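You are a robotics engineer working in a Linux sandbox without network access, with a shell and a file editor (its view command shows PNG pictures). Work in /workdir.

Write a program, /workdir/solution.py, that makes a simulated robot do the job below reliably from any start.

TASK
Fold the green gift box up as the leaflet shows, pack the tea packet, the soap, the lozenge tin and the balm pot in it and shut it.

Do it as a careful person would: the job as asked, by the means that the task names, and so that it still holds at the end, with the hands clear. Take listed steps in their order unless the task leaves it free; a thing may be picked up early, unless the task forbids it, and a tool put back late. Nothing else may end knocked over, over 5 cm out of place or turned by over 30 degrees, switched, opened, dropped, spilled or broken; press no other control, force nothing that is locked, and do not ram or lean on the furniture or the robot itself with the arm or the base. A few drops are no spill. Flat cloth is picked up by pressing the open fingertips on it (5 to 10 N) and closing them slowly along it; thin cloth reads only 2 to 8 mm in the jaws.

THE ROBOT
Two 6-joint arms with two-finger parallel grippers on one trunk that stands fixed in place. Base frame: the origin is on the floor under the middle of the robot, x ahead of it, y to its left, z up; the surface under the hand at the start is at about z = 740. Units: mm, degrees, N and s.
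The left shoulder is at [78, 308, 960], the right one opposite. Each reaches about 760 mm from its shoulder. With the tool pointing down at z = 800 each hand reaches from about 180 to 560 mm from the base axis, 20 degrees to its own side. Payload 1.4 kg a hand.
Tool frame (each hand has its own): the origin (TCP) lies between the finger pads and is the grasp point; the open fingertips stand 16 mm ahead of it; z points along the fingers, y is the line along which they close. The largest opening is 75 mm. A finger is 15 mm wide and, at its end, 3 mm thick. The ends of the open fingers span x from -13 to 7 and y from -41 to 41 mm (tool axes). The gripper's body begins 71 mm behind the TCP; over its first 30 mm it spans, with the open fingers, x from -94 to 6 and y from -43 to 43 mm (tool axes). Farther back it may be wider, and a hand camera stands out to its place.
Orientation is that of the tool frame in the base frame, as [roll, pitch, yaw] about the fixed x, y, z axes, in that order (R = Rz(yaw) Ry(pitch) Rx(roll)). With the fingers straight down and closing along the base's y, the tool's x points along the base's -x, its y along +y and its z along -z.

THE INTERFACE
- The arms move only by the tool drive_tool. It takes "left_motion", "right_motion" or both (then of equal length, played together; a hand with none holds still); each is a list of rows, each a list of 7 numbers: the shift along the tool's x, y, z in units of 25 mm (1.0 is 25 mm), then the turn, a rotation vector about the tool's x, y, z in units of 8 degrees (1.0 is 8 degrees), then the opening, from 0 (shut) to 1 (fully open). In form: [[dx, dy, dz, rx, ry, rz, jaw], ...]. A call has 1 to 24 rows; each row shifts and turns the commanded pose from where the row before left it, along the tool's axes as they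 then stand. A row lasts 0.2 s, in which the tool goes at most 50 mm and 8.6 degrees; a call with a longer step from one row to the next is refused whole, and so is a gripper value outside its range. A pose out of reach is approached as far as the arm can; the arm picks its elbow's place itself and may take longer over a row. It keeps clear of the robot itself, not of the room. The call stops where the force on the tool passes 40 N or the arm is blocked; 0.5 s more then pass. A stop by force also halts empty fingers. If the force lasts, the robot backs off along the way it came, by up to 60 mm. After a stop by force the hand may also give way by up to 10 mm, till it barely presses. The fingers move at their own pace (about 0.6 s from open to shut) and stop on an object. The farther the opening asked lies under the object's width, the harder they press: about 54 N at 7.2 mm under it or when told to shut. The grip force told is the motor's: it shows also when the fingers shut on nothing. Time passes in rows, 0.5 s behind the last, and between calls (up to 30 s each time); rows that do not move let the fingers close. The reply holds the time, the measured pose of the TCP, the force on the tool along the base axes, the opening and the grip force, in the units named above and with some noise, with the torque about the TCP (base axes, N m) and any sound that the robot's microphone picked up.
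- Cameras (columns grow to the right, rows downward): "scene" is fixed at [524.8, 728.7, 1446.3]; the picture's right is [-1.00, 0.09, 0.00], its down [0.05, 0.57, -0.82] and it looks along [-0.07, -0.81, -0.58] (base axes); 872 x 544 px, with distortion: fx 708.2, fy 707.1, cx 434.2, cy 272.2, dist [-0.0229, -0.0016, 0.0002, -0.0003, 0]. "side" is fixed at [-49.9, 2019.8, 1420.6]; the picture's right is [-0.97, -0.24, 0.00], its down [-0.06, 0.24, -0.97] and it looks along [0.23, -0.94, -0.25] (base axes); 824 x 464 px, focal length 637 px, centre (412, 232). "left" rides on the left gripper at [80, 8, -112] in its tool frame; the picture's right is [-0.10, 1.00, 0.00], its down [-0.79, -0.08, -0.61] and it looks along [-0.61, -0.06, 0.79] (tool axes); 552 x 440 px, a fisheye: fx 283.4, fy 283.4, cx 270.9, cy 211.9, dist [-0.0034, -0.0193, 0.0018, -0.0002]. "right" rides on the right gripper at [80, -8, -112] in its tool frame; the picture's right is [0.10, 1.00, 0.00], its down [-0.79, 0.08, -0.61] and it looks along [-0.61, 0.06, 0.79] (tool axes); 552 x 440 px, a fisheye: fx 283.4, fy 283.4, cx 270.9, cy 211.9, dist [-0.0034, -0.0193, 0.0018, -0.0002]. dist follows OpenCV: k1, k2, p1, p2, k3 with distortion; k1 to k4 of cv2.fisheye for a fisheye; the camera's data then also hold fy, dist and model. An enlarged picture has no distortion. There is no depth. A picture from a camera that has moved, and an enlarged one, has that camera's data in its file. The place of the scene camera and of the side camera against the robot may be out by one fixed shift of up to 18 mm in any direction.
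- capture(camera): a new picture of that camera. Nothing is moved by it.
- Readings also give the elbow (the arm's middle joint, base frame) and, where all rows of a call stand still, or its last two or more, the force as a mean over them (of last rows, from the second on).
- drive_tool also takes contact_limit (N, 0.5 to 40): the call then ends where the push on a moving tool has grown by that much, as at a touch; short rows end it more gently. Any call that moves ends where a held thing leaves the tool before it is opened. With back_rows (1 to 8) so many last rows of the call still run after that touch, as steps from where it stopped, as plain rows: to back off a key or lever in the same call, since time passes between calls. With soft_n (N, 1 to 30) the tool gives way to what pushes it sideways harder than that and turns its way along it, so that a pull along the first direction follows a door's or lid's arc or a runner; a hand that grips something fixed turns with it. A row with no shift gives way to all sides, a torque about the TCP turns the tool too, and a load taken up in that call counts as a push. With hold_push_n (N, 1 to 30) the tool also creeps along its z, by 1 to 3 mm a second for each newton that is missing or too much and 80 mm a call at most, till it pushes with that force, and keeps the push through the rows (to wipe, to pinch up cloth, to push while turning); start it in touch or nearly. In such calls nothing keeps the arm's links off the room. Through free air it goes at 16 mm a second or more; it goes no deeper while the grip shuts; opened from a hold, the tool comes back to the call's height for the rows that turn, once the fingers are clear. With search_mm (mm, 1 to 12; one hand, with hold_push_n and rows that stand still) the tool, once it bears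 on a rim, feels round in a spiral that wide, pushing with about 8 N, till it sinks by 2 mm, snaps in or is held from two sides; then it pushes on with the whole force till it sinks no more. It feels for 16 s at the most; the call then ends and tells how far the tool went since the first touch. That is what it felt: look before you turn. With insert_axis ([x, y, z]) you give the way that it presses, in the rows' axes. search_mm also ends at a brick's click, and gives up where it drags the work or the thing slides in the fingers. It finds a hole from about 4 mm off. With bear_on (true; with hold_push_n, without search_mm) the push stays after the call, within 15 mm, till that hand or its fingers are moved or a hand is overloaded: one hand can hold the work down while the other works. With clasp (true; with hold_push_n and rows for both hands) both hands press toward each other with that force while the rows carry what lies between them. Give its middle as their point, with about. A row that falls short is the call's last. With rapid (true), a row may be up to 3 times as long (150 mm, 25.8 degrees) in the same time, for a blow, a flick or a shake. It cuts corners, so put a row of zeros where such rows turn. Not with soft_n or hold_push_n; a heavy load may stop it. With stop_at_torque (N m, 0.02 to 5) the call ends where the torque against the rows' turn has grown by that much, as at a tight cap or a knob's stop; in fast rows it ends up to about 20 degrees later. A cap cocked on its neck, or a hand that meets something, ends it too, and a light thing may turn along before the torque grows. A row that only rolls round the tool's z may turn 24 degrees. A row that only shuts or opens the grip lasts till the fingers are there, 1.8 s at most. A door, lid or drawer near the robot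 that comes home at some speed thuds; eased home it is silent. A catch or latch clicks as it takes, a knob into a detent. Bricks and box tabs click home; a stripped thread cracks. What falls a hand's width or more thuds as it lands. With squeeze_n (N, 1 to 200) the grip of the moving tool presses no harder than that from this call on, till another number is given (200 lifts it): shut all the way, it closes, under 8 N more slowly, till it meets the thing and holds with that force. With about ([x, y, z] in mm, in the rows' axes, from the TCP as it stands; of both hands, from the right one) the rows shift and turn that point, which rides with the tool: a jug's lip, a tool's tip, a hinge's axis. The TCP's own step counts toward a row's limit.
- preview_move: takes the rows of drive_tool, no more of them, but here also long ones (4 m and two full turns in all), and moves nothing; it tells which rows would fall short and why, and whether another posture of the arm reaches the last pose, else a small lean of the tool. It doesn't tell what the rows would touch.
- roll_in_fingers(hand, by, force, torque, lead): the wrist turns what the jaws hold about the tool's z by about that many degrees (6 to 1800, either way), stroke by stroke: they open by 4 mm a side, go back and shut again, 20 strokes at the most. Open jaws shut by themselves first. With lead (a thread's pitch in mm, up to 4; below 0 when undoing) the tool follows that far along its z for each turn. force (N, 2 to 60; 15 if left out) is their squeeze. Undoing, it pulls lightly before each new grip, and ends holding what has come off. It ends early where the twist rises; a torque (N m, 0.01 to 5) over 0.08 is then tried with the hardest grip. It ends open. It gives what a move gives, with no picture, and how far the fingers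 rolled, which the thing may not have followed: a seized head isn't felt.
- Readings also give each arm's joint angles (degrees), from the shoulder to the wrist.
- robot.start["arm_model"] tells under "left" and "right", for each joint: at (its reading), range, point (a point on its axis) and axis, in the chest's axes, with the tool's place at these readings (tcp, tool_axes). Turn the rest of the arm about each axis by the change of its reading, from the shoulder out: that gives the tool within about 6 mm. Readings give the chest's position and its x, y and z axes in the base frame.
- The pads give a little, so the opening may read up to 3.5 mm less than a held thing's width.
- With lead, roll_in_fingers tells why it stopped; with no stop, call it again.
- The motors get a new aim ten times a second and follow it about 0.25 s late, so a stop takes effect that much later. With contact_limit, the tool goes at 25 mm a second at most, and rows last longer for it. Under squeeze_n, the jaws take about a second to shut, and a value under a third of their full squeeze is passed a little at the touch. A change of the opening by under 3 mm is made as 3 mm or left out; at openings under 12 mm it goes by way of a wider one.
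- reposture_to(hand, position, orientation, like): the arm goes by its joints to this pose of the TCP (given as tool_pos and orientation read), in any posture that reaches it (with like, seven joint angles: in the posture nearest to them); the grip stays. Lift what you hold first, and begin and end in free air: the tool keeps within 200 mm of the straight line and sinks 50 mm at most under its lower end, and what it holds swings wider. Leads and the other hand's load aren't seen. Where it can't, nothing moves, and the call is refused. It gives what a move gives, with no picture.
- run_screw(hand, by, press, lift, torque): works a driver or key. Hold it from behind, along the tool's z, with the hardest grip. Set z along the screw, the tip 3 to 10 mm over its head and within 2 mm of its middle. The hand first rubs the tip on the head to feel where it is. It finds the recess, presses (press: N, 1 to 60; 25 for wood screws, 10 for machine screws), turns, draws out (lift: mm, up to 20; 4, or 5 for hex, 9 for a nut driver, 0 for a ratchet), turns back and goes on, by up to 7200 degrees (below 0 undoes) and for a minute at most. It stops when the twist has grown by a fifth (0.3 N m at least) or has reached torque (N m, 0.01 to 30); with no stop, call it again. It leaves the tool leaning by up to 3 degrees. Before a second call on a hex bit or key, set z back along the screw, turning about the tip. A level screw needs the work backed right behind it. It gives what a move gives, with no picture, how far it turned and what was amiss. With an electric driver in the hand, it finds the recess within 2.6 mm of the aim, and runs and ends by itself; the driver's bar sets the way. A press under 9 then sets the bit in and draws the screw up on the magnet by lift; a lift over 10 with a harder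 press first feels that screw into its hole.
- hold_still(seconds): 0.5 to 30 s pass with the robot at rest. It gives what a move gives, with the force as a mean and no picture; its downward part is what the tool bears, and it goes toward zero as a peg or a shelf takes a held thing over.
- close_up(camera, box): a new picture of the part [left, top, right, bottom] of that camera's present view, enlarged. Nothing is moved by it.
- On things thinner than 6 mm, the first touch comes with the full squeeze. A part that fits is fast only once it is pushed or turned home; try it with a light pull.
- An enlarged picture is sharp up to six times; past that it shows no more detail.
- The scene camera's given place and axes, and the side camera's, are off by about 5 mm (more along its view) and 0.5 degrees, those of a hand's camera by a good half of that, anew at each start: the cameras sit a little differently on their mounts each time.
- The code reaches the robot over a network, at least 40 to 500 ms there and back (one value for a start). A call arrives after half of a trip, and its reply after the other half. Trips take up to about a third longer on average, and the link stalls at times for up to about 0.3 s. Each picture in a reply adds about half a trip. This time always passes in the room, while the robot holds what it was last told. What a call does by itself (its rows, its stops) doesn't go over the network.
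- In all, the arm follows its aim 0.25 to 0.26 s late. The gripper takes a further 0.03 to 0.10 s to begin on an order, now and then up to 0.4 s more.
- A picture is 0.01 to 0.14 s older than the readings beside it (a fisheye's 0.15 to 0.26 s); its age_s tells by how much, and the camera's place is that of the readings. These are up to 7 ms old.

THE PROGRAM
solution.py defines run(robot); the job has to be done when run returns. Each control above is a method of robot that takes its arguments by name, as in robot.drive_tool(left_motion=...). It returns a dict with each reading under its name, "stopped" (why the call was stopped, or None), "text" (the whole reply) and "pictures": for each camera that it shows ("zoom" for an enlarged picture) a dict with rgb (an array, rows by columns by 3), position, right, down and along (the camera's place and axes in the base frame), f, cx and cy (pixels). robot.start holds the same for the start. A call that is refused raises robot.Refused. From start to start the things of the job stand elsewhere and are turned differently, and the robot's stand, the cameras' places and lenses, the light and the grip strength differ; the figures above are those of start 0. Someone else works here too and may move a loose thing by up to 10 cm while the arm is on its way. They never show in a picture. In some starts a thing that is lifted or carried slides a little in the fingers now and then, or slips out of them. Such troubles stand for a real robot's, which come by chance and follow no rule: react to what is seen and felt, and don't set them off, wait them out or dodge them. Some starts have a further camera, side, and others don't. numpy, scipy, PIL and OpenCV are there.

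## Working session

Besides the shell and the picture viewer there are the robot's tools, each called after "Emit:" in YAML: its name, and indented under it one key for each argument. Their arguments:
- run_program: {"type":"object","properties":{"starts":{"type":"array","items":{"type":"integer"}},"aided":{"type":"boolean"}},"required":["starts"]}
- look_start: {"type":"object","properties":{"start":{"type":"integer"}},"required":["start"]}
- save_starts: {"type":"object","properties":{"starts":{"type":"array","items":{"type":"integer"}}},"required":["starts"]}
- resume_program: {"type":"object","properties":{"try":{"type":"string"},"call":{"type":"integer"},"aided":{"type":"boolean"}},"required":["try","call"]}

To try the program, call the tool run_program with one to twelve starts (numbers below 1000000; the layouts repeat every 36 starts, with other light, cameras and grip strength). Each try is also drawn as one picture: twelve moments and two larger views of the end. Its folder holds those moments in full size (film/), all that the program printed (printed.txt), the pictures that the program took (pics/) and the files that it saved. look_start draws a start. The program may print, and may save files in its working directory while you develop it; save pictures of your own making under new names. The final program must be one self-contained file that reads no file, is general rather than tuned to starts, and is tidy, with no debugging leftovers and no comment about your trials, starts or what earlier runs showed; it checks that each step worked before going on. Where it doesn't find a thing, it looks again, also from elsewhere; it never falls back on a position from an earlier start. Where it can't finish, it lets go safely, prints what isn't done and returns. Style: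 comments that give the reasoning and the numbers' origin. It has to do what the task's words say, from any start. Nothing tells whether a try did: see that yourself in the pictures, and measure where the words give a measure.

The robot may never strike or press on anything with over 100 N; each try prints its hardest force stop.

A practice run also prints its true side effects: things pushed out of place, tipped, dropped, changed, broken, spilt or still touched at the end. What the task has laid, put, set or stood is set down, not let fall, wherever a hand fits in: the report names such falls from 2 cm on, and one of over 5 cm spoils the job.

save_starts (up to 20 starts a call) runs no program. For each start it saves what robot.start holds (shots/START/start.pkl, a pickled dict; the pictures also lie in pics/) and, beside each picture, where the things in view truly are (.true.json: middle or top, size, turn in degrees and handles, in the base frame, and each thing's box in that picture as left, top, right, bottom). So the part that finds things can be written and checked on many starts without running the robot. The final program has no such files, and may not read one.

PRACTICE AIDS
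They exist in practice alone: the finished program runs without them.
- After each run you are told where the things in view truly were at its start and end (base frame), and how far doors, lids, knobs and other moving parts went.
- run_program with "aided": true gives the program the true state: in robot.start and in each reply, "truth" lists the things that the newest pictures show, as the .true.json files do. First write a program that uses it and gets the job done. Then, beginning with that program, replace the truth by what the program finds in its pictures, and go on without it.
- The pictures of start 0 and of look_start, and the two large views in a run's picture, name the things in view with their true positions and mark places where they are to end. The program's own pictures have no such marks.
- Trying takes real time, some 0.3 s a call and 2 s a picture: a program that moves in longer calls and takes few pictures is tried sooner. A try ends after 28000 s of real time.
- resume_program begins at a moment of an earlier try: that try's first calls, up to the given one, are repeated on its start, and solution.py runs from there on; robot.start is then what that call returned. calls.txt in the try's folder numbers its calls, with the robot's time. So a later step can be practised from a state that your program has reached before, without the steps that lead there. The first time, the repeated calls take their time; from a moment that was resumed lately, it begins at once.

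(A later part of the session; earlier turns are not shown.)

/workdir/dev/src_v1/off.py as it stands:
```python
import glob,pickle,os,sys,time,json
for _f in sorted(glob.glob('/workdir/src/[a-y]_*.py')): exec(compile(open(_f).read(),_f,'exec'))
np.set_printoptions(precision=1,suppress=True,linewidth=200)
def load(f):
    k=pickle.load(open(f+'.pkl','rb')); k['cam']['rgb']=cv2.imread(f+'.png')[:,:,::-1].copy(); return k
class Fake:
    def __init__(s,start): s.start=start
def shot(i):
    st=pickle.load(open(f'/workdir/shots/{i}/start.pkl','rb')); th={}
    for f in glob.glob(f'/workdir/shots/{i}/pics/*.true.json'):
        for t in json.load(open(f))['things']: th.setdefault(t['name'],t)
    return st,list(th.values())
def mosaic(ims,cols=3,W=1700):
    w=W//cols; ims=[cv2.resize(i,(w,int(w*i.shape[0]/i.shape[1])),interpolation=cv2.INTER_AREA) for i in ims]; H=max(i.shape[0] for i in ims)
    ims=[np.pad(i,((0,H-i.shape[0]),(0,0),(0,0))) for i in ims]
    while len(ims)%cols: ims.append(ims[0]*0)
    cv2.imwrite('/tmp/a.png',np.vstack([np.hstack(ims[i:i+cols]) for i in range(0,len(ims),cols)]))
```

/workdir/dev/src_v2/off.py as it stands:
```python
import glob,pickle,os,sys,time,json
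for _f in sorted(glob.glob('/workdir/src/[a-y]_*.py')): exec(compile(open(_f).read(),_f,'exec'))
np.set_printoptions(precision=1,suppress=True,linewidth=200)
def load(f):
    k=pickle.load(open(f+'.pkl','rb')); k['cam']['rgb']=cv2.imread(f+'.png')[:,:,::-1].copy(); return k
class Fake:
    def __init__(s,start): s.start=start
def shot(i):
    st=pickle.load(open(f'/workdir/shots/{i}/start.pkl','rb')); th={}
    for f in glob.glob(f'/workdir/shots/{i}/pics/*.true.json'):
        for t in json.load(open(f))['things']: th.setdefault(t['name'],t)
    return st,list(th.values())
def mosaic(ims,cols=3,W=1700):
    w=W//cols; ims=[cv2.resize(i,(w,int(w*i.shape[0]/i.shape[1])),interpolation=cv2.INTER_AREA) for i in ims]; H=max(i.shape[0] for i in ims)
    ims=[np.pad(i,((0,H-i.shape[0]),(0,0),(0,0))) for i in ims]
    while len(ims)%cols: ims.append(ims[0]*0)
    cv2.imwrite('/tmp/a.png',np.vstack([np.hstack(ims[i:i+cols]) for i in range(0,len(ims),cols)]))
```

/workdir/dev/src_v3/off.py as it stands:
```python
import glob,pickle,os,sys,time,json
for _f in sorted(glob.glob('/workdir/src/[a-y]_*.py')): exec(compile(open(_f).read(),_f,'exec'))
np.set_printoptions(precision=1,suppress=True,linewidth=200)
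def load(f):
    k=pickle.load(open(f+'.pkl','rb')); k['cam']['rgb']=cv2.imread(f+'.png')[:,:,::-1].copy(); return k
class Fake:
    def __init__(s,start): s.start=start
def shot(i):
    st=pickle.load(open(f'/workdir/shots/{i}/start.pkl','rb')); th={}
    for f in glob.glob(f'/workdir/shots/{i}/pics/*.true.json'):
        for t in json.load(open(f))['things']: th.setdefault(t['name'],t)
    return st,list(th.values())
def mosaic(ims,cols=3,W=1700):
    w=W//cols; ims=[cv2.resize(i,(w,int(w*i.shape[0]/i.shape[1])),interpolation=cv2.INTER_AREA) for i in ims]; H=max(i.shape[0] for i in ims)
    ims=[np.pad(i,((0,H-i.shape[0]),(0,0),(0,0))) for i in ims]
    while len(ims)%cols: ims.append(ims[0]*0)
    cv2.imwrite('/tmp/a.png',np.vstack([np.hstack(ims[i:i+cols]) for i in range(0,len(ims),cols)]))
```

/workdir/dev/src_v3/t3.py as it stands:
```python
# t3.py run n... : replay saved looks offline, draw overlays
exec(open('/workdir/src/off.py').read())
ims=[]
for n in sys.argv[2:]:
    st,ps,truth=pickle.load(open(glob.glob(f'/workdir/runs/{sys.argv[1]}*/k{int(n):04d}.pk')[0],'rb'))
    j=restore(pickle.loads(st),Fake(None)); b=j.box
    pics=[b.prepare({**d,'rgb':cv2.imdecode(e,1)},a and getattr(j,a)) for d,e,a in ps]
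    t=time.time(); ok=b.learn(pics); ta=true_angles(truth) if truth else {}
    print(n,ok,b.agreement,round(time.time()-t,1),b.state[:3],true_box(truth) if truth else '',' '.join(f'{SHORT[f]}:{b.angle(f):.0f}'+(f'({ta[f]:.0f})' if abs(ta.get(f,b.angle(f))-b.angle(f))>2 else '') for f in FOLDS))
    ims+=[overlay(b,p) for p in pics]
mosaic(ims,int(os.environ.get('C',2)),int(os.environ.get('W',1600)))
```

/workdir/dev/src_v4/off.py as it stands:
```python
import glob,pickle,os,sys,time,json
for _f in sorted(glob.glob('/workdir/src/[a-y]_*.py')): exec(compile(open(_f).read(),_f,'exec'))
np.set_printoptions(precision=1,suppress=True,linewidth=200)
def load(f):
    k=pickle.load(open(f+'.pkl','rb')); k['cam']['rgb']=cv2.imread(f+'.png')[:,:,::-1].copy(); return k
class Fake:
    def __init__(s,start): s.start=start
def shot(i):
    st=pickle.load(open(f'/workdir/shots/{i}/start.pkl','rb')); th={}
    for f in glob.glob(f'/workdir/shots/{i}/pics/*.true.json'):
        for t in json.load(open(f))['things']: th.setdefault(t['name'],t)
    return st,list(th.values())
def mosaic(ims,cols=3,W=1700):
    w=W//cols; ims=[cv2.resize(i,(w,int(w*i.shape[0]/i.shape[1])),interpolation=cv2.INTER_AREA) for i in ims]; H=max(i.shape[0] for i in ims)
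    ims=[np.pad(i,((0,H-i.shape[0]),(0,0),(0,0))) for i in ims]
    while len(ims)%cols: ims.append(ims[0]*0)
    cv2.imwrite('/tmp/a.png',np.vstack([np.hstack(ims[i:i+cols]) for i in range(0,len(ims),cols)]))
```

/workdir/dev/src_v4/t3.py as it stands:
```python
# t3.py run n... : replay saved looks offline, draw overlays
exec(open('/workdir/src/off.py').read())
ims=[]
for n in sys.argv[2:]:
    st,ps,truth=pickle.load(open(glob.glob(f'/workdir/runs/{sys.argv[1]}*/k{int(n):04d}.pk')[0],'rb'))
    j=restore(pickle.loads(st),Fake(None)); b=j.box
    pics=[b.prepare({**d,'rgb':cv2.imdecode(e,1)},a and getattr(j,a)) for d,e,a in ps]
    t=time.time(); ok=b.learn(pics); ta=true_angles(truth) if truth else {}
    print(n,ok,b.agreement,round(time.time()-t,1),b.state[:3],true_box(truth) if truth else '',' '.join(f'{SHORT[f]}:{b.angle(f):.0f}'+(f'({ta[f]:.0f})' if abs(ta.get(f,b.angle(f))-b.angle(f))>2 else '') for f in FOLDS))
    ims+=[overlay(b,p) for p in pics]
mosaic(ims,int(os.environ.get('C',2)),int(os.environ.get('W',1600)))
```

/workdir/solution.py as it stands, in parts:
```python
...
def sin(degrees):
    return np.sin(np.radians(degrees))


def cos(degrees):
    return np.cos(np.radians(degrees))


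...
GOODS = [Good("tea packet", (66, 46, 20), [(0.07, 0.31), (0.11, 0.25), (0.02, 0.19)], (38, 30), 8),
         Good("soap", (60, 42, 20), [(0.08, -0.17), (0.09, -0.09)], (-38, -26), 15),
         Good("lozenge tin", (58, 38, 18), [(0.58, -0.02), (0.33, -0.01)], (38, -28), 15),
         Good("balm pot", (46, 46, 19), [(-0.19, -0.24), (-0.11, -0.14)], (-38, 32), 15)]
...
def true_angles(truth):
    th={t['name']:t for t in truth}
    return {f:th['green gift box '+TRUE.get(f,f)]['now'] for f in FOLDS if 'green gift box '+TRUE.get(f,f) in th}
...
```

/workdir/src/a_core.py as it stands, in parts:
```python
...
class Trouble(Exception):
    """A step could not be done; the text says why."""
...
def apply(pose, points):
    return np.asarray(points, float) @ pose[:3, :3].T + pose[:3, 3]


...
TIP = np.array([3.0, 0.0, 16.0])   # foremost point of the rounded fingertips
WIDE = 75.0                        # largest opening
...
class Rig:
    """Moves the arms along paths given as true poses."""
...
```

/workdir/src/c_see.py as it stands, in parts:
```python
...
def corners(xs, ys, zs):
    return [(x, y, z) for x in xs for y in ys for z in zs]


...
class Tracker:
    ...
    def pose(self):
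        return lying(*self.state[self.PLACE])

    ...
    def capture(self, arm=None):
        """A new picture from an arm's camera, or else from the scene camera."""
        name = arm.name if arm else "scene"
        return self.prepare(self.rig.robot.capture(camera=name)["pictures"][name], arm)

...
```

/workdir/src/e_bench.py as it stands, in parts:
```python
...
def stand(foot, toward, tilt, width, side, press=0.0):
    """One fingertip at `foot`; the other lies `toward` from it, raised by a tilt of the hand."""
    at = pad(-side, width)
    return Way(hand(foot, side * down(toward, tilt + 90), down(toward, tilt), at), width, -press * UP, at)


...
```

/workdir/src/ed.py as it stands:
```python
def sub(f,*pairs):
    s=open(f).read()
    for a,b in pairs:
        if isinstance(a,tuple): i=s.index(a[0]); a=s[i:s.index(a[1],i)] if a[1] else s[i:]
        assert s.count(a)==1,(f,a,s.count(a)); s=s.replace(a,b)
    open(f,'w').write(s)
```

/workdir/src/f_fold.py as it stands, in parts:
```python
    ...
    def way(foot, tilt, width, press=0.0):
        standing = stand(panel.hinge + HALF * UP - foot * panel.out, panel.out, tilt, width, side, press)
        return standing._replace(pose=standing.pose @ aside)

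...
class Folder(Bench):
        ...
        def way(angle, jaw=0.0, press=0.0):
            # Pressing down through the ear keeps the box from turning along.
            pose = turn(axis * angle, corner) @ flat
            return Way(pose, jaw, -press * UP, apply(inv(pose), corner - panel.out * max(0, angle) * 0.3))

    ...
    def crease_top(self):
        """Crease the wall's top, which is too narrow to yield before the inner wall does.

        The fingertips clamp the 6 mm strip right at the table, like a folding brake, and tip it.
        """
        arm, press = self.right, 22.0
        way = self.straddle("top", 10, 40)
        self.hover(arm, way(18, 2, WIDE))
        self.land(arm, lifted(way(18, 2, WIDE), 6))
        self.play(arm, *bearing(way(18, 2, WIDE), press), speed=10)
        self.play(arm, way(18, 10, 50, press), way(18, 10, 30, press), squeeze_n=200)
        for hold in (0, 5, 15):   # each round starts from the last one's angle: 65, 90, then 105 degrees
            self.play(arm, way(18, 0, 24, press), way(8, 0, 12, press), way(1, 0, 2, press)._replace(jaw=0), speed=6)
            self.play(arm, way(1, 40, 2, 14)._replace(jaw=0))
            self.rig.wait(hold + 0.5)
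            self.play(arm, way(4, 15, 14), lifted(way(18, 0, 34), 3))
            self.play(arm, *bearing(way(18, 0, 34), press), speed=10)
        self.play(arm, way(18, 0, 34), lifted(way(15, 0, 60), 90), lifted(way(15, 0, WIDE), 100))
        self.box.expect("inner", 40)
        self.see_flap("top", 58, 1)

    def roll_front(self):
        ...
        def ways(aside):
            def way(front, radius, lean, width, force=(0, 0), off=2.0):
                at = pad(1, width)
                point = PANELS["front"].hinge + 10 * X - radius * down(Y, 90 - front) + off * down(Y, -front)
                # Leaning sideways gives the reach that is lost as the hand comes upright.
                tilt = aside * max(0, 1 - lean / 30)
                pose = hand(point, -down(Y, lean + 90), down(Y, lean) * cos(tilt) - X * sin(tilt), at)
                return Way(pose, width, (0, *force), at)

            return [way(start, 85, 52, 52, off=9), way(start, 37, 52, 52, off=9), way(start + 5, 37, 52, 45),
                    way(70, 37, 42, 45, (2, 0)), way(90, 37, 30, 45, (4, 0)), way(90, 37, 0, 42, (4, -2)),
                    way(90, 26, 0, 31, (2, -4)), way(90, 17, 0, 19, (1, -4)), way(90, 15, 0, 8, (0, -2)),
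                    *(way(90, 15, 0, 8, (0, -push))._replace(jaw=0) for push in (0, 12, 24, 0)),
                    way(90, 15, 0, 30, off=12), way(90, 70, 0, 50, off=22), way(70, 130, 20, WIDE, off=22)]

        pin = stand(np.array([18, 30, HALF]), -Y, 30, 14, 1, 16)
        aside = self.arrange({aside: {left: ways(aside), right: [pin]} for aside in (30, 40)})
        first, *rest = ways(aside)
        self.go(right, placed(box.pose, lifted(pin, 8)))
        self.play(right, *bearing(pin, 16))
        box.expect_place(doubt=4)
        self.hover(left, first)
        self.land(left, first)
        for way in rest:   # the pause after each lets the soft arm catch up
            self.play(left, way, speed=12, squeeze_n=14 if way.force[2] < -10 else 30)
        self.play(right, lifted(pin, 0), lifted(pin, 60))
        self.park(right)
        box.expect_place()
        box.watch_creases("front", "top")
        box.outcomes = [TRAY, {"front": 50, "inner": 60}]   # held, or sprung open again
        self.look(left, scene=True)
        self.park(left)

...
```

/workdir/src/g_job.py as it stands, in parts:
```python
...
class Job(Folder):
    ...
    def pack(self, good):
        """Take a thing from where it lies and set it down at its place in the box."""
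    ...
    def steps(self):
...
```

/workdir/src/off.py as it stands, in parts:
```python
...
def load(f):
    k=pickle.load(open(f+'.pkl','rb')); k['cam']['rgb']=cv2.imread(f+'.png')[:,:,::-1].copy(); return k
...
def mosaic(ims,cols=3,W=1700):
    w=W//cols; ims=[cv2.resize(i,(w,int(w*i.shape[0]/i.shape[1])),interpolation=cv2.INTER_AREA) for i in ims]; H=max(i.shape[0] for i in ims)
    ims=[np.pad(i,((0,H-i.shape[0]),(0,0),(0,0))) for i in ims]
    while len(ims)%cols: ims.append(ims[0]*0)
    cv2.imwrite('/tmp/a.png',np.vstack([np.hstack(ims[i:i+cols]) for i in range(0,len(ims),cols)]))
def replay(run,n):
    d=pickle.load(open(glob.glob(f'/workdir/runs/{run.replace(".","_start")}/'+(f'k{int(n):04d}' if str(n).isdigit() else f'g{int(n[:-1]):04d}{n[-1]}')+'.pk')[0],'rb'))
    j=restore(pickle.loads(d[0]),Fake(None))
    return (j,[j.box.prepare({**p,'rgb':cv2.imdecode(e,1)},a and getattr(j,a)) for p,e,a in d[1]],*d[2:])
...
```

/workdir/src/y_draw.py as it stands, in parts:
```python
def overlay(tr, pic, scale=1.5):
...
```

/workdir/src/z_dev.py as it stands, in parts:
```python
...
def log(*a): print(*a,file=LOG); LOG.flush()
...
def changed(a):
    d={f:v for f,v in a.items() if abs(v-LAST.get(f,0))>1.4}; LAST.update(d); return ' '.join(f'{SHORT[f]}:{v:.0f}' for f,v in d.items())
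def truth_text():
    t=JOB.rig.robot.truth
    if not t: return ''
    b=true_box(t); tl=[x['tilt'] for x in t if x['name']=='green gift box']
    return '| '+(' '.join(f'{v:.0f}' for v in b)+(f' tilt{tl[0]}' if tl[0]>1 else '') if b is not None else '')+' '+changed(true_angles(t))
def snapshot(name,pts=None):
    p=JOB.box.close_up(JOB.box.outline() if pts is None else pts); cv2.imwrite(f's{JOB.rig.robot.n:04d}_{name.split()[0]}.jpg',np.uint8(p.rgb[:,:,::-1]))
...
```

Emit:
resume_program:
  try: "051_start0"
  call: 292
  aided: true

```text
start 0: the program ran to its end; ended at 776 s after 199 calls; force stops 0; side effects: none; picture: runs/057_start0/film.png
truly, at the start (base frame, mm): green gift box middle [407.0, -266.0, 741.0], turned -169.0 degrees; tea packet middle [459.0, 7.0, 758.0], turned -89.0 degrees; green gift box inside top [408.0, -267.0, 742.0], turned -169.0 degrees; soap middle [462.0, 103.0, 758.0], turned -89.0 degrees; lozenge tin middle [546.0, 100.0, 757.0], turned -89.0 degrees; balm pot middle [543.0, 4.0, 757.0], turned -91.0 degrees; green gift box front wall middle [389.0, -168.0, 741.0], turned to -0.0 degrees (shut 90.0, open 0.0); green gift box wall top middle [384.0, -141.0, 741.0], turned to -0.0 degrees (shut 90.0, open 0.0); green gift box right front ear middle [280.0, -186.0, 741.0], turned to -0.0 degrees (shut 90.0, open 0.0); green gift box inner wall middle [379.0, -115.0, 741.0], turned to -0.0 degrees (shut 90.0, open 0.0); green gift box right side middle [299.0, -286.0, 741.0], turned to -0.0 degrees (shut 90.0, open 0.0); green gift box left front ear middle [497.0, -145.0, 741.0], turned to -0.0 degrees (shut 90.0, open 0.0); green gift box left side middle [516.0, -246.0, 741.0], turned to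 0.0 degrees (shut 90.0, open 0.0); green gift box back wall middle [426.0, -364.0, 741.0], turned to -0.0 degrees (shut 90.0, open 0.0); green gift box right back ear middle [317.0, -384.0, 741.0], turned to 0.0 degrees (shut 90.0, open 0.0); green gift box left back ear middle [534.0, -343.0, 741.0], turned to 0.0 degrees (shut 90.0, open 0.0)
truly, at the end (base frame, mm): green gift box middle [395.0, -221.0, 741.0], turned 178.0 degrees; tea packet middle [459.0, 7.0, 758.0], turned -89.0 degrees; green gift box inside top [395.0, -223.0, 743.0], turned 178.0 degrees; soap middle [462.0, 103.0, 758.0], turned -89.0 degrees; lozenge tin middle [546.0, 100.0, 757.0], turned -89.0 degrees; balm pot middle [543.0, 4.0, 757.0], turned -91.0 degrees; green gift box inner wall middle [398.0, -141.0, 791.0], turned to 56.2 degrees (shut 90.0, open 0.0); green gift box wall top middle [399.0, -117.0, 782.0], turned to 56.7 degrees (shut 90.0, open 0.0); green gift box front wall middle [398.0, -131.0, 760.0], turned to 51.4 degrees (shut 90.0, open 0.0); green gift box right front ear middle [338.0, -145.0, 768.0], turned to 87.2 degrees (shut 90.0, open 0.0); green gift box left front ear middle [457.0, -150.0, 768.0], turned to 86.6 degrees (shut 90.0, open 0.0); green gift box right side middle [306.0, -218.0, 766.0], turned to 85.0 degrees (shut 90.0, open 0.0); green gift box left side middle [483.0, -225.0, 766.0], turned to 85.2 degrees (shut 90.0, open 0.0); green gift box right back ear middle [330.0, -290.0, 768.0], turned to 92.7 degrees (shut 90.0, open 0.0); green gift box left back ear middle [453.0, -297.0, 767.0], turned to 89.0 degrees (shut 90.0, open 0.0); green gift box back wall middle [391.0, -321.0, 741.0], turned to -0.0 degrees (shut 90.0, open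 0.0)
truly, parts that move: green gift box front wall turns from 90 (shut) to 0 (open) degrees: -0 at the start, -0.1 to 93.2 on the way, 51.4 at the end; green gift box wall top turns from 90 (shut) to 0 (open) degrees: -0 at the start, -0 to 105.5 on the way, 56.7 at the end; green gift box right front ear turns from 90 (shut) to 0 (open) degrees: -0 at the start, -0 to 118.9 on the way, 87.2 at the end; green gift box inner wall turns from 90 (shut) to 0 (open) degrees: -0 at the start, -0 to 107.6 on the way, 56.2 at the end; green gift box right side turns from 90 (shut) to 0 (open) degrees: -0 at the start, -0 to 90.2 on the way, 85 at the end; green gift box left front ear turns from 90 (shut) to 0 (open) degrees: -0 at the start, -0 to 119.5 on the way, 86.6 at the end; green gift box left side turns from 90 (shut) to 0 (open) degrees: 0 at the start, 0 to 91.2 on the way, 85.2 at the end; green gift box back wall turns from 90 (shut) to 0 (open) degrees: -0 at the start, -0.9 to -0 on the way, -0 at the end
```

```bash
cd /workdir/src && ./lg | cut -d'#' -f1 | sed 's/lag\[[^]]*\] //g; s/F\[[^]]*\] //g'
```

```text
== 057_start0; 294 look r 128/134 436 -354 178 ERR top:-11 inn:11; 301 creas13 r[-1,-113,7] w3/54 fro:3 top:66 inn:61 rs:75 rfe:85 rbe:93 ls:86 lfe:81 lbe:87; 307 creas13 r[-2,-109,1] w3/54 fro:-0 top:99 inn:32 ls:84 lfe:83; 313 creas13 r[-2,-110,1] w2/54 top:105 inn:25; 292 crease_top top:61 inn:39; >439,-370,174; 337 look rs 256/335 434 -376 173 ERR inn:11; 319 fro p20 p34; >437,-374,163; 348 fro p49; >382,-221,177; 387 roll_33 l[7,-105,29] w52/0 top:59 inn:36 ls:91 lfe:88; 389 roll_33 l[7,-99,35] w44/0 fro:56; 391 roll_33 l[6,-85,41] w44/0 fro:76; 393 roll_33 l[6,-73,43] w44/2 fro:90 top:55 rs:84 rfe:100 lfe:91; 395 roll_33 l[7,-73,44] w42/3 top:65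 inn:44 rs:87 rfe:96; 397 roll_33 l[10,-75,25] w29/2 top:87 inn:56 rs:89 rfe:92; 399 roll_33 l[9,-77,19] w20/2 top:96 inn:65 rfe:90; 401 roll_33 l[7,-78,21] w15/28 top:85 inn:80; 403 roll_33 l[6,-78,21] w15/27; 405 roll_33 l[9,-77,17] w15/17; 407 roll_33 l[14,-81,11] w15/16; 409 roll_33 l[7,-77,21] w14/31 top:80 inn:89; 411 roll_33 l[5,-78,26] w30/0 fro:88 inn:64 lfe:90; 413 roll_33 l[9,-96,73] w50/0 fro:50 top:62 inn:48 rs:83 rfe:88 lfe:88; 415 roll_33 l[8,-140,118] w75/0; 417 roll_34 r[13,28,66] w14/0 ls:84; 420 look ls 409/552 386 -214 177 ERR top:25 inn:52 rfe:-13 lfe:-12; 368 roll_front; 430 roll_33 l[8,-108,22] w52/0 ls:89 lbe:90; 432 roll_33 l[10,-101,28] w44/0; 434 roll_33 l[9,-89,35] w44/1 fro:71 top:57 inn:45 rfe:96; 436 roll_33 l[8,-76,36] w44/1 fro:90 top:52 inn:42 lfe:90; 438 roll_33 l[9,-76,38] w41/2 top:64 inn:54 rs:87 rfe:94; 440 roll_33 l[10,-78,19] w31/1 top:83 inn:64 rs:89 rfe:91; 442 roll_33 l[13,-81,6] w20/12 top:86 inn:78; 444 roll_33 l[13,-81,6] w11/12 top:71 inn:106; 446 roll_33 l[12,-81,8] w7/41 top:73 inn:108 rfe:90; 448 roll_33 l[15,-81,3] w7/41; 450 roll_33 l[19,-85,-3] w7/41; 452 roll_33 l[12,-81,8] w7/42; 454 roll_33 l[10,-90,12] w30/0 top:71; 456 roll_33 l[9,-102,69] w50/0; 458 roll_33 l[9,-145,114] w75/0; 460 roll_34 r[15,29,68] w16/0; 463 look ls 400/495 391 -213 178 ERR top:13 rfe:-6 lfe:10; 421 roll_front; 464 press_tabs; 473 press_tabs; 491 look rs 241/414 391 -214 177 ERR top:30 inn:45 rfe:-6 ls:5 lfe:-5; 482 press_tabs fro:51 top:57 inn:56 rs:85 rfe:87 ls:85 lfe:87; TROUBLE it did not come right in 3 tries; end 491 775.6 real 490
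```

```bash
cd /workdir/src && python3 - <<'E'
from off import *
for r,lo,hi in(('057_start0',460,492),('038_start6',380,384),('039_start6',380,420)):
  for f in sorted(glob.glob(f'../runs/{r}/k*.pk')):
    n=int(f[-7:-3])
    if lo<=n<=hi:
        t=true_angles(pickle.load(open(f,'rb'))[2]); a,b,c=(t.get(k,np.nan) for k in('front','top','inner'))
        print(r,n,a,b,c,'tab y %.1f z %.2f'%(-75.6-48.4*cos(a)-6*cos(a+b)-49.4*cos(a+b+c),48.4*sin(a)+6*sin(a+b)+49.4*sin(a+b+c)),[t.get(k) for k in('right side','left side','right front ear','left front ear')])
E
A=1 ./lg 039 383 400 | cut -d'#' -f1 | cut -c1-120 | head -14; grep -n "def script" -A22 ../runs/039_start6/solution.py | cut -c1-220 | grep -v CHECK; W=1500 python3 t3.py 057_start0 466 472 | cut -c1-150
```

```text
057_start0 463 89.7 71.3 106.9 tab y -68.4 z 0.99 [88.5, 89.1, 89.6, 89.6]
057_start0 466 89.7 71.3 106.9 tab y -68.4 z 0.99 [88.5, 89.1, 89.6, 89.6]
057_start0 473 89.6 71.6 106.5 tab y -68.3 z 0.97 [88.5, 89.1, 89.6, 89.6]
057_start0 475 89.6 71.6 106.5 tab y -68.3 z 0.97 [88.5, 89.1, 89.6, 89.6]
057_start0 482 89.6 71.7 106.3 tab y -68.2 z 0.97 [88.5, 89.0, 89.6, 89.6]
057_start0 484 89.6 71.7 106.3 tab y -68.2 z 0.97 [88.5, 89.0, 89.6, 89.6]
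057_start0 491 51.4 56.7 56.2 tab y -56.4 z 56.90 [85.0, 85.2, 87.2, 86.6]
038_start6 381 89.6 75.4 103.5 tab y -68.8 z 0.57 [88.6, 88.6, 89.6, 89.6]
039_start6 385 89.6 75.4 103.5 tab y -68.8 z 0.57 [88.6, 88.6, 89.6, 89.6]
039_start6 401 nan nan nan tab y nan z nan [88.9, 88.9, None, None]
039_start6 413 nan nan nan tab y nan z nan [88.9, 88.9, None, None]
039_start6 415 nan nan nan tab y nan z nan [88.9, 88.9, None, None]

== 039_start6
 [  0.  -77.   50.1]]
-1 19.767293585916363 [[  0.  -77.1  50. ]
 [  0.  -67.   50.1]]
385  look r  59/60 437 -213 187 fro:89 top:89 inn:89 rs:89 rfe:89 rbe:82 ls:89 lfe:85 lbe:74  ERR top:13 inn:-14 lfe:-4
390 p12 r[1,-68,50] lag[-1,2,0] F[-2,0,12] w2/0 | 439 -210 187 fro:90 top:81 inn:98 rs:89 rfe:90 rbe:82 ls:89 lfe:90 lbe
  NOTE 391 ['heard: click, click']
392 p24 r[1,-68,48] lag[-1,2,2] F[1,0,25] w2/0 | 439 -210 187 top:84 inn:95
394 off r[1,-66,84] lag[-1,0,-4] F[0,1,-2] w3/0 | 439 -210 187
397 held r[2,-69,48] lag[-2,2,2] F[-0,-1,25] w3/0 | 439 -210 187
399 off r[-3,-67,116] lag[3,0,-6] F[1,1,-1] w3/0 | 439 -210 187
-- tuck
== mark tuck call 441 t 690.4
1303:def script(j):
1304-    global TRUTH,SNAPS
1305-    TRUTH=True; SNAPS=False
1306-    arm,box=j.right,j.box
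1307-    side=easy_side(arm,j.at(0,-75),box.pose[:3,1])
1308-    tilt=12
1309-    best=None
1310-    for s in (1,-1):
1311-        at=np.array([-2.5,0,14.8]); w=Way(hand((0,-72,50),s*X,-UP,at),3,at=at); w=w._replace(pose=w.pose@turn((0,tilt,0),at))
1312-        m=arm.margin(arm.posture(box.pose@w.pose)); log(s,m,apply(w.pose,[(2.5,0,15.9),(-7.4,0,13.7)]))
1313-        if best is None or m>best[0]: best=m,w
1314-    w=best[1]
1315-    j.hover(arm,w._replace(jaw=WIDE)); j.land(arm,lifted(w,8))
1316-    j.play(arm,*bearing(w,12)); note('p12')
1317-    j.play(arm,w._replace(force=-24*UP)); note('p24')
1318-    j.play(arm,w,lifted(w,30)); note('off')
1319-    j.play(arm,*bearing(w,24)); j.rig.robot.hold_still(seconds=20); note('held')
1320-    j.play(arm,w,lifted(w,60)); note('off')
1321-    for fold in('tuck','right wing','left wing'):
1322-        log('--',fold)
1323-        for k in range(6):
1324-            if j.box.angle(fold)>58: break
1325-            j.pinch(fold,most=135)
466 True (114, 159) 0.4 [ 390.7 -212.8  177.7] [ 394.  -220.2  177.9] fro:89 top:86(71) inn:102(107) bac:-0 lid:1 tuc:-2 rs:89 rfe:84(90) rbe:94 rw:-3Traceback (most recent call last):
  File "/workdir/src/t3.py", line 5, in <module>
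    st,ps,truth=pickle.load(open(glob.glob(f'/workdir/runs/{sys.argv[1]}*/k{int(n):04d}.pk')[0],'rb'))
                                 ~~~~~~~~~~~~~~~~~~~~~~~~~~~~~~~~~~~~~~~~~~~~~~~~~~~~~~~~~~~^^^
IndexError: list index out of range
```

View /tmp/a.png

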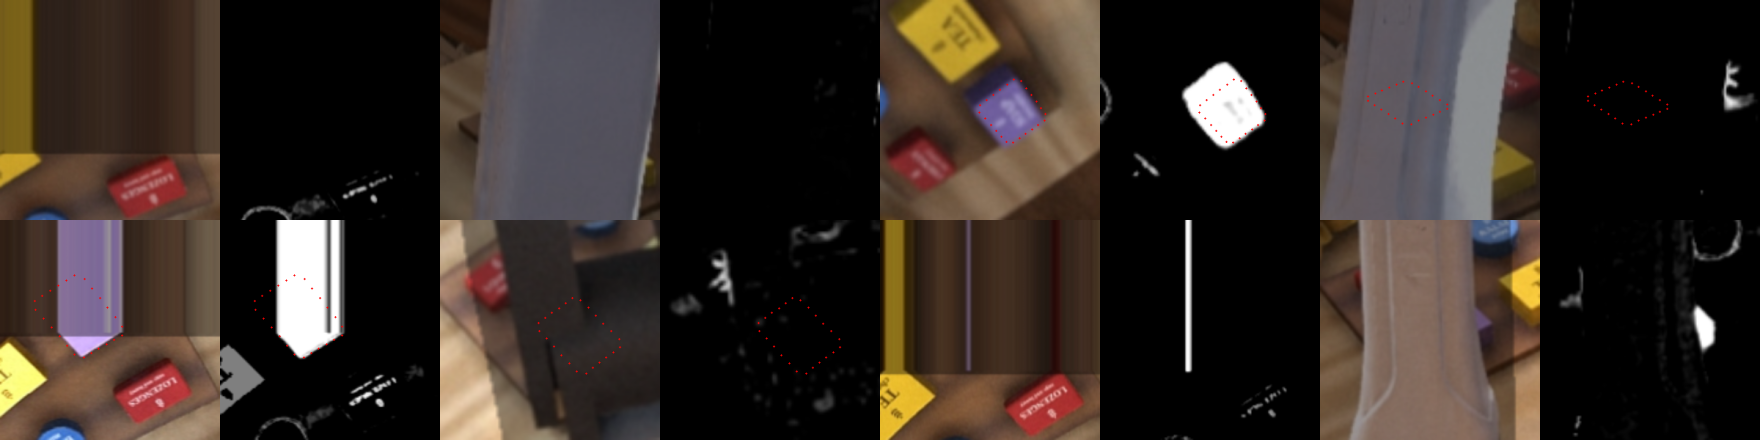

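```bash
cd /workdir/src && python3 - <<'E'
from ed import sub
sub('z_dev.py',("+' '+changed(true_angles(t))\n","+' '+changed(true_angles(t))+tab(true_angles(t))\ndef tab(t):\n    a,b,c=(t.get(k,0) for k in('front','top','inner'))\n    return ' TAB %.1f %.2f'%(-75.6-48.4*cos(a)-6*cos(a+b)-49.4*cos(a+b+c),48.4*sin(a)+6*sin(a+b)+49.4*sin(a+b+c)) if a+b+c>250 and not JOB.box.locked else ''\n"))
sub('f_fold.py',(("                    way(90, 26, 0, 31, (2, -4))","        pin = stand("),'''                    way(90, 26, 0, 31, (2, -4)), way(90, 16, 0, 19, (1, -4)), way(90, 14, 0, 8)._replace(jaw=0),
                    *(way(90, 14, 0, 8, (-2, -push))._replace(jaw=6) for push in (0, 18, 30)),
                    way(90, 14, 0, 16, (0, -10)),
                    way(90, 15, 0, 30, off=12), way(90, 70, 0, 50, off=22), way(70, 130, 20, WIDE, off=22)]

'''),("squeeze_n=14 if way.force[2] < -10 else 30","squeeze_n=200"))
E
cat > e1.py <<'E'
def script(j):
    global VERBOSE,TRUTH
    VERBOSE=('roll_34','roll_35'); TRUTH=True
    for what,step in j.steps()[3:]: step()
E
./mk e1.py 057.0 421
```

```text
resume 057_start0 421
```

Emit:
resume_program:
  try: "057_start0"
  call: 421
  aided: true

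```text
start 0: the program ran to its end; ended at 1171 s after 347 calls; force stops 4, the hardest at 77 N; side effects: none; picture: runs/058_start0/film.png
truly, at the start (base frame, mm): green gift box middle [407.0, -266.0, 741.0], turned -169.0 degrees; tea packet middle [459.0, 7.0, 758.0], turned -89.0 degrees; green gift box inside top [408.0, -267.0, 742.0], turned -169.0 degrees; soap middle [462.0, 103.0, 758.0], turned -89.0 degrees; lozenge tin middle [546.0, 100.0, 757.0], turned -89.0 degrees; balm pot middle [543.0, 4.0, 757.0], turned -91.0 degrees; green gift box front wall middle [389.0, -168.0, 741.0], turned to -0.0 degrees (shut 90.0, open 0.0); green gift box wall top middle [384.0, -141.0, 741.0], turned to -0.0 degrees (shut 90.0, open 0.0); green gift box right front ear middle [280.0, -186.0, 741.0], turned to -0.0 degrees (shut 90.0, open 0.0); green gift box inner wall middle [379.0, -115.0, 741.0], turned to -0.0 degrees (shut 90.0, open 0.0); green gift box right side middle [299.0, -286.0, 741.0], turned to -0.0 degrees (shut 90.0, open 0.0); green gift box left front ear middle [497.0, -145.0, 741.0], turned to -0.0 degrees (shut 90.0, open 0.0); green gift box left side middle [516.0, -246.0, 741.0], turned to 0.0 degrees (shut 90.0, open 0.0); green gift box back wall middle [426.0, -364.0, 741.0], turned to -0.0 degrees (shut 90.0, open 0.0); green gift box right back ear middle [317.0, -384.0, 741.0], turned to 0.0 degrees (shut 90.0, open 0.0); green gift box left back ear middle [534.0, -343.0, 741.0], turned to 0.0 degrees (shut 90.0, open 0.0)
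truly, at the end (base frame, mm): green gift box middle [429.0, -299.0, 741.0], turned -168.0 degrees; tea packet middle [389.0, -263.0, 752.0], turned -168.0 degrees; green gift box inside top [430.0, -301.0, 742.0], turned -168.0 degrees; soap middle [456.0, -249.0, 752.0], turned -167.0 degrees; lozenge tin middle [417.0, -271.0, 771.0], turned 11.0 degrees; balm pot middle [543.0, 4.0, 757.0], turned -91.0 degrees; green gift box wall top middle [414.0, -228.0, 790.0], turned to 89.7 degrees (shut 90.0, open 0.0); green gift box right side middle [345.0, -318.0, 766.0], turned to 89.1 degrees (shut 90.0, open 0.0); green gift box right back ear middle [386.0, -385.0, 766.0], turned to 86.6 degrees (shut 90.0, open 0.0); green gift box right front ear middle [358.0, -240.0, 766.0], turned to 89.6 degrees (shut 90.0, open 0.0); green gift box inner wall middle [415.0, -231.0, 766.0], turned to 89.4 degrees (shut 90.0, open 0.0); green gift box front wall middle [413.0, -225.0, 766.0], turned to 89.4 degrees (shut 90.0, open 0.0); green gift box left back ear middle [504.0, -359.0, 766.0], turned to 88.0 degrees (shut 90.0, open 0.0); green gift box back wall middle [450.0, -396.0, 750.0], turned to 20.4 degrees (shut 90.0, open 0.0); green gift box left side middle [514.0, -281.0, 766.0], turned to 89.2 degrees (shut 90.0, open 0.0); green gift box left front ear middle [470.0, -216.0, 766.0], turned to 89.6 degrees (shut 90.0, open 0.0)
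truly, parts that move: green gift box front wall turns from 90 (shut) to 0 (open) degrees: -0 at the start, -0.1 to 93.2 on the way, 89.4 at the end; green gift box wall top turns from 90 (shut) to 0 (open) degrees: -0 at the start, -0 to 105.5 on the way, 89.7 at the end; green gift box right front ear turns from 90 (shut) to 0 (open) degrees: -0 at the start, -0 to 118.9 on the way, 89.6 at the end; green gift box inner wall turns from 90 (shut) to 0 (open) degrees: -0 at the start, -0 to 107.9 on the way, 89.4 at the end; green gift box right side turns from 90 (shut) to 0 (open) degrees: -0 at the start, -0 to 90.3 on the way, 89.1 at the end; green gift box left front ear turns from 90 (shut) to 0 (open) degrees: -0 at the start, -0 to 119.5 on the way, 89.6 at the end; green gift box left side turns from 90 (shut) to 0 (open) degrees: 0 at the start, 0 to 91.2 on the way, 89.2 at the end; green gift box back wall turns from 90 (shut) to 0 (open) degrees: -0 at the start, -0.9 to 75.2 on the way, 20.4 at the end
Trying again: stopped in row 2 (left hand): the force on the tool passed its limit at 59 N (the readings are from after the stop); the commanded pose is now the measured one
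Trying again: stopped in row 3 (right hand): the force on the tool passed its limit at 40 N (the readings are from after the stop); the commanded pose is now the measured one
Trying again: stopped in row 1 (right hand): the force on the tool passed its limit at 77 N (the readings are from after the stop); the commanded pose is now the measured one
Trying again: stopped in row 2 (right hand): the force on the tool passed its limit at 40 N (the readings are from after the stop); the commanded pose is now the measured one
```

```bash
cd /workdir/src && ./lg | cut -d'#' -f1 | sed 's/lag\[[^]]*\] //g; s/F\[[^]]*\] //g'
```

```text
== 058_start0; 425 look l 124/206 388 -216 178 ERR top:24 inn:53 rfe:-13 lfe:-11; 430 roll_34 l[9,-107,24] w52/0 fro:50 top:62 inn:48 rs:83 rfe:88 rbe:93 ls:89 lfe:87 lbe:89; 432 roll_34 l[9,-102,29] w45/1 fro:52; 434 roll_34 l[9,-90,34] w45/0 fro:72 top:57 inn:45 rfe:96 lfe:88; 436 roll_34 l[8,-77,37] w45/1 fro:90 top:53 inn:42 lfe:90; 438 roll_34 l[9,-77,37] w43/2 top:63 inn:53 rs:86 rfe:94; 440 roll_34 l[12,-79,21] w31/1 top:82 inn:63 rs:89 rfe:92; 442 roll_34 l[11,-80,11] w20/7 top:86 inn:78 rfe:90 TAB -56.3 1.33; 444 roll_34 l[9,-81,13] w7/27 top:72 inn:108 TAB -70.1 0.83; 446 roll_34 l[8,-83,12] w7/28 TAB -70.1 0.83; 448 roll_34 l[14,-86,4] w7/28 TAB -70.1 0.82; 450 roll_34 l[17,-89,-5] w7/28 top:74 inn:106 TAB -70.1 0.63; 451 NOTE stopped in row 2 (left hand): the force on the tool passed its limit at 59 N (the readings are from after the stop); the commanded pose is now the mea; 421 roll_front !! stopped in row 2 (left hand): the force on the tool passed its limit at 59 N (the readings are from after the; 458 look rs 446/576 392 -216 178 ERR rfe:-10 lfe:-9; 467 look rs 249/346 393 -218 177 ERR top:10 rfe:-9 lfe:-8; 458 press_tabs top:82 inn:97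 lbe:88 TAB -68.9 -0.12; 473 NOTE heard: click, click; 467 press_tabs inn:96 TAB -68.9 -0.25; >403,-224,183; 476 rw p24 p42; 513 NOTE stopped in row 3 (right hand): the force on the tool passed its limit at 40 N (the readings are from after the stop); the commanded pose is now the me; 510 pinch rw !! stopped in row 3 (right hand): the force on the tool passed its limit at 40 N (the readings are from after the; 520 rw p57 f100; 544 lw p28 p65 f101; 578 tuc p26 p54; 597 crease_back top:85 bac:31; 608 pack tea packet rbe:86; 625 pack soap; 657 look l FAILED 0/0 416 -190 183 PLACE [ 410.5 -251.5 188.3]; 664 look l FAILED 0/0 416 -190 183 PLACE [ 429. -282.9 189.2]; 668 look lozenge tin 30 [] FAILED; 644 pack lozenge tin top:89 inn:90; 681 NOTE stopped in row 1 (right hand): the force on the tool passed its limit at 77 N (the readings are from after the stop); the commanded pose is now the me; 668 pack lozenge tin !! stopped in row 1 (right hand): the force on the tool passed its limit at 77 N (the readings are from after the; 692 look lozenge tin 380 [0.33] [-9.6 30. ] -90 ERR; 688 pack lozenge tin bac:19; 735 look lozenge tin 30 [0.25] FAILED; 714 pack lozenge tin; 735 pack lozenge tin; 761 NOTE stopped in row 2 (right hand): the force on the tool passed its limit at 40 N (the readings are from after the stop); the commanded pose is now the me; 757 pack lozenge tin !! stopped in row 2 (right hand): the force on the tool passed its limit at 40 N (the readings are from after the; TROUBLE it did not come right in 6 tries; end 768 1170.3 real 861
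Trying again: stopped in row 2 (right hand): the force on the tool passed its limit at 40 N (the readings are from after the stop); the commanded pose is now the measured one
```

```bash
cd /workdir/src && A=1 ./lg 058 606 690 | cut -d'#' -f1 | cut -c1-110; ls ../runs/058_start0/pics | tr '\n' ' ' | cut -c1-300; ls ../runs/058_start0/g0* | xargs -n1 basename | tr '\n' ' '; python3 - <<'E'
from off import *
ims=[]
for f in sorted(glob.glob('../runs/058_start0/[kg]06[1-6]*.pk'),key=lambda f:f.split('/')[-1][1:5]):
    b=f.split('/')[-1][:-3]; n=int(b[1:5])
    if n<644 and not 614<n<626: continue
    r=replay('058.0',b[1:]); j,ps=r[:2]
    for p in ps:
        im=overlay(j.box,p,1); cv2.putText(im,b,(10,30),0,1,(0,255,255),2); ims.append(cv2.resize(im,(552,440)))
mosaic(ims,5,1800)
E
```

```text
== 058_start0
608  look rs  263/334 416 -188 182  
611  look tea packet 30 [0.7] [-2.   6.7] -1
618  look r  154/211 416 -188 182  
623  look r  192/242 416 -189 183  
625  look tea packet 30 [0.7] [-2.9  6. ] 0
608 pack tea packet | 419 -195 183 rbe:86
628  look soap 30 [0.7] [-1.7  6.7] -0
637  look r  96/158 417 -189 182  
642  look r  141/168 416 -190 183  
644  look soap 30 [0.58] [0.6 6.5] -0
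625 pack soap | 419 -196 183
648  look lozenge tin 30 [0.42] [-7.6  9. ] -2
657  look l FAILED 0/0 416 -190 183  PLACE [ 410.5 -251.5  188.3] 
664  look l FAILED 0/0 416 -190 183  PLACE [ 429.  -282.9  189.2] 
666  look ls  326/395 426 -276 189  
668  look lozenge tin 30 [] FAILED
644 pack lozenge tin | 429 -283 189 top:89 inn:90
672  look lozenge tin 380 [0.49, 0.29] [-4.   2.7] -2
676  look lozenge tin 30 [0.48] [-3.   3.7] -2
681  NOTE stopped in row 1 (right hand): the force on the tool passed its limit at 77 N (the readings are from
668 pack lozenge tin !! stopped in row 1 (right hand): the force on the tool passed its limit at 77 N (the rea
688  look rs  432/482 433 -298 189  
688 pack lozenge tin | 438 -300 189 bac:19
TROUBLE it did not come right in 6 tries
end 768 1170.3 real 861
Trying again: stopped in row 2 (right hand): the force on the tool passed its limit at 40 N (the readings are 
477_left.json 477_left.png 482_zoom.json 482_zoom.png 484_zoom.json 484_zoom.png 486_zoom.json 486_zoom.png 488_zoom.json 488_zoom.png 490_zoom.json 490_zoom.png 492_zoom.json 492_zoom.png 494_zoom.json 494_zoom.png 496_zoom.json 496_zoom.png 498_zoom.json 498_zoom.png 500_zoom.json 500_zoom.png 502
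g0611t.pk g0625t.pk g0628s.pk g0644s.pk g0648l.pk g0668l.pk g0672l.pk g0676l.pk g0692l.pk g0696l.pk g0714l.pk g0717l.pk g0735l.pk g0739l.pk g0743l.pk g0757l.pk g0760l.pk 
```

View /tmp/a.png

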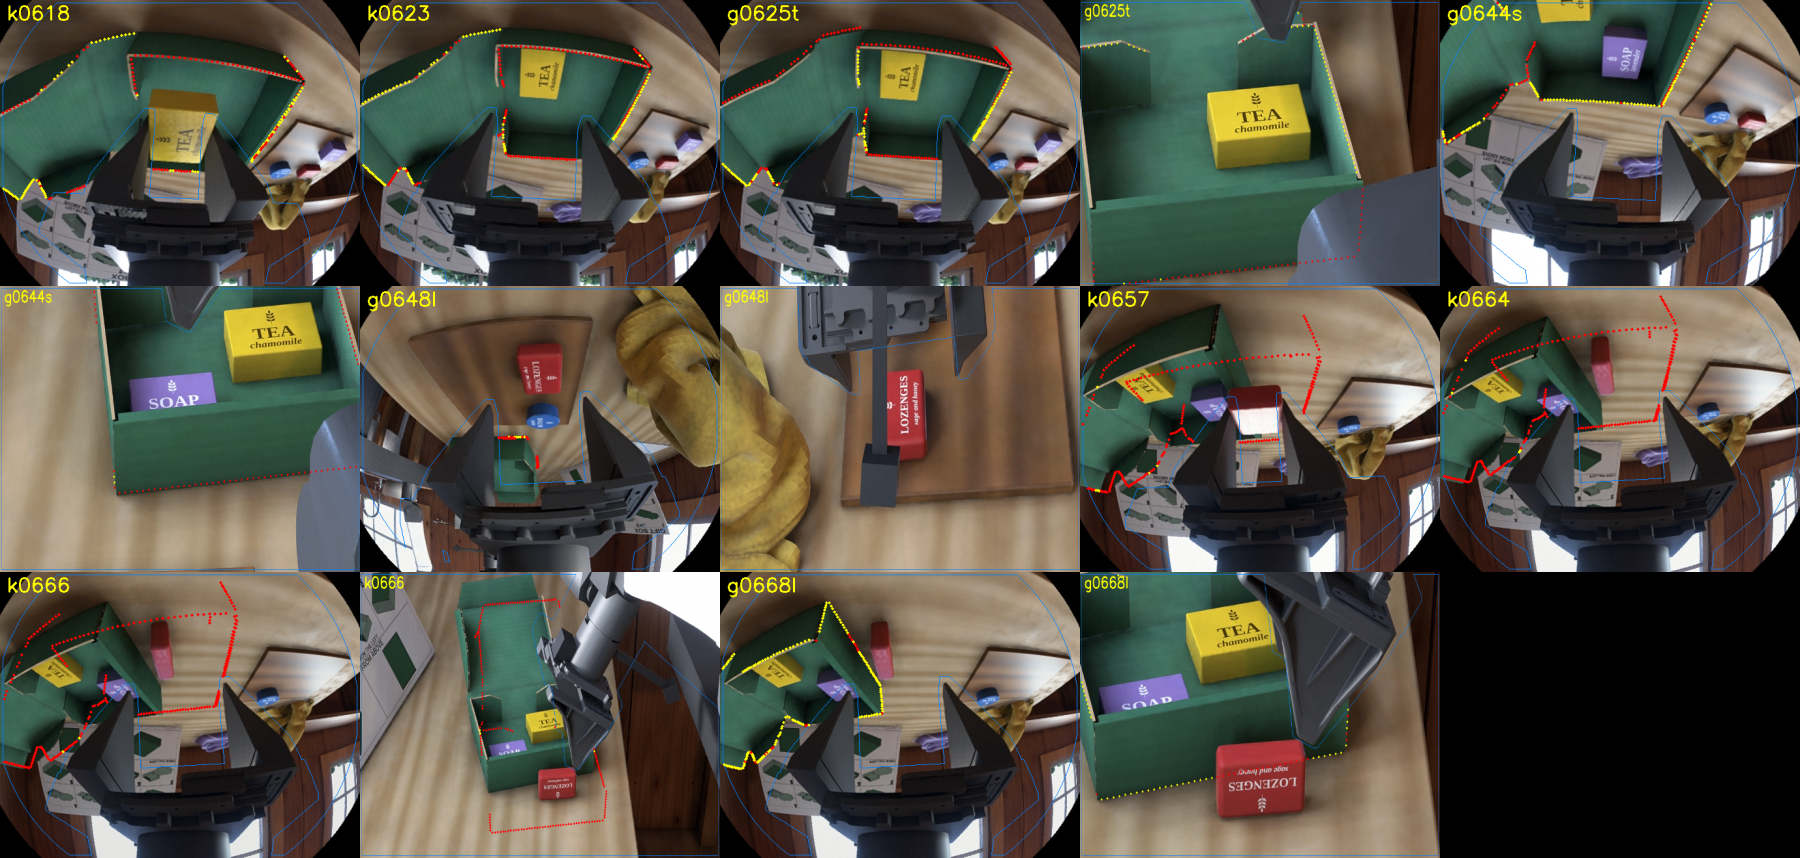

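```bash
cd /workdir/src; cat > e1.py <<'E'
def script(j):
    mv=Rig.move
    def move(self,arm,*ways,**o):
        for w in ways:
            mv(self,arm,w,**o)
            if arm is j.left:
                p=j.box.capture(arm); n=self.robot.n; cv2.imwrite(f's{n}_h.jpg',np.uint8(p.rgb[:,:,::-1]))
                snapshot('z',apply(arm.pose,TIP)+np.array(corners((-50,50),(-50,50),(-30,50))))
                t=[t for t in self.robot.truth if t['name']=='lozenge tin']
                log(n,'tip',apply(arm.pose,TIP),'w',arm.width,arm.grip,t and (t[0]['centre'],t[0]['yaw'],t[0]['tilt']))
                if arm.pose[1,3]<-140: raise Trouble('enough')
    Rig.move=move
    j.pack(GOODS[2])
E
./mk e1.py 058.0 644
```

```text
resume 058_start0 644
```

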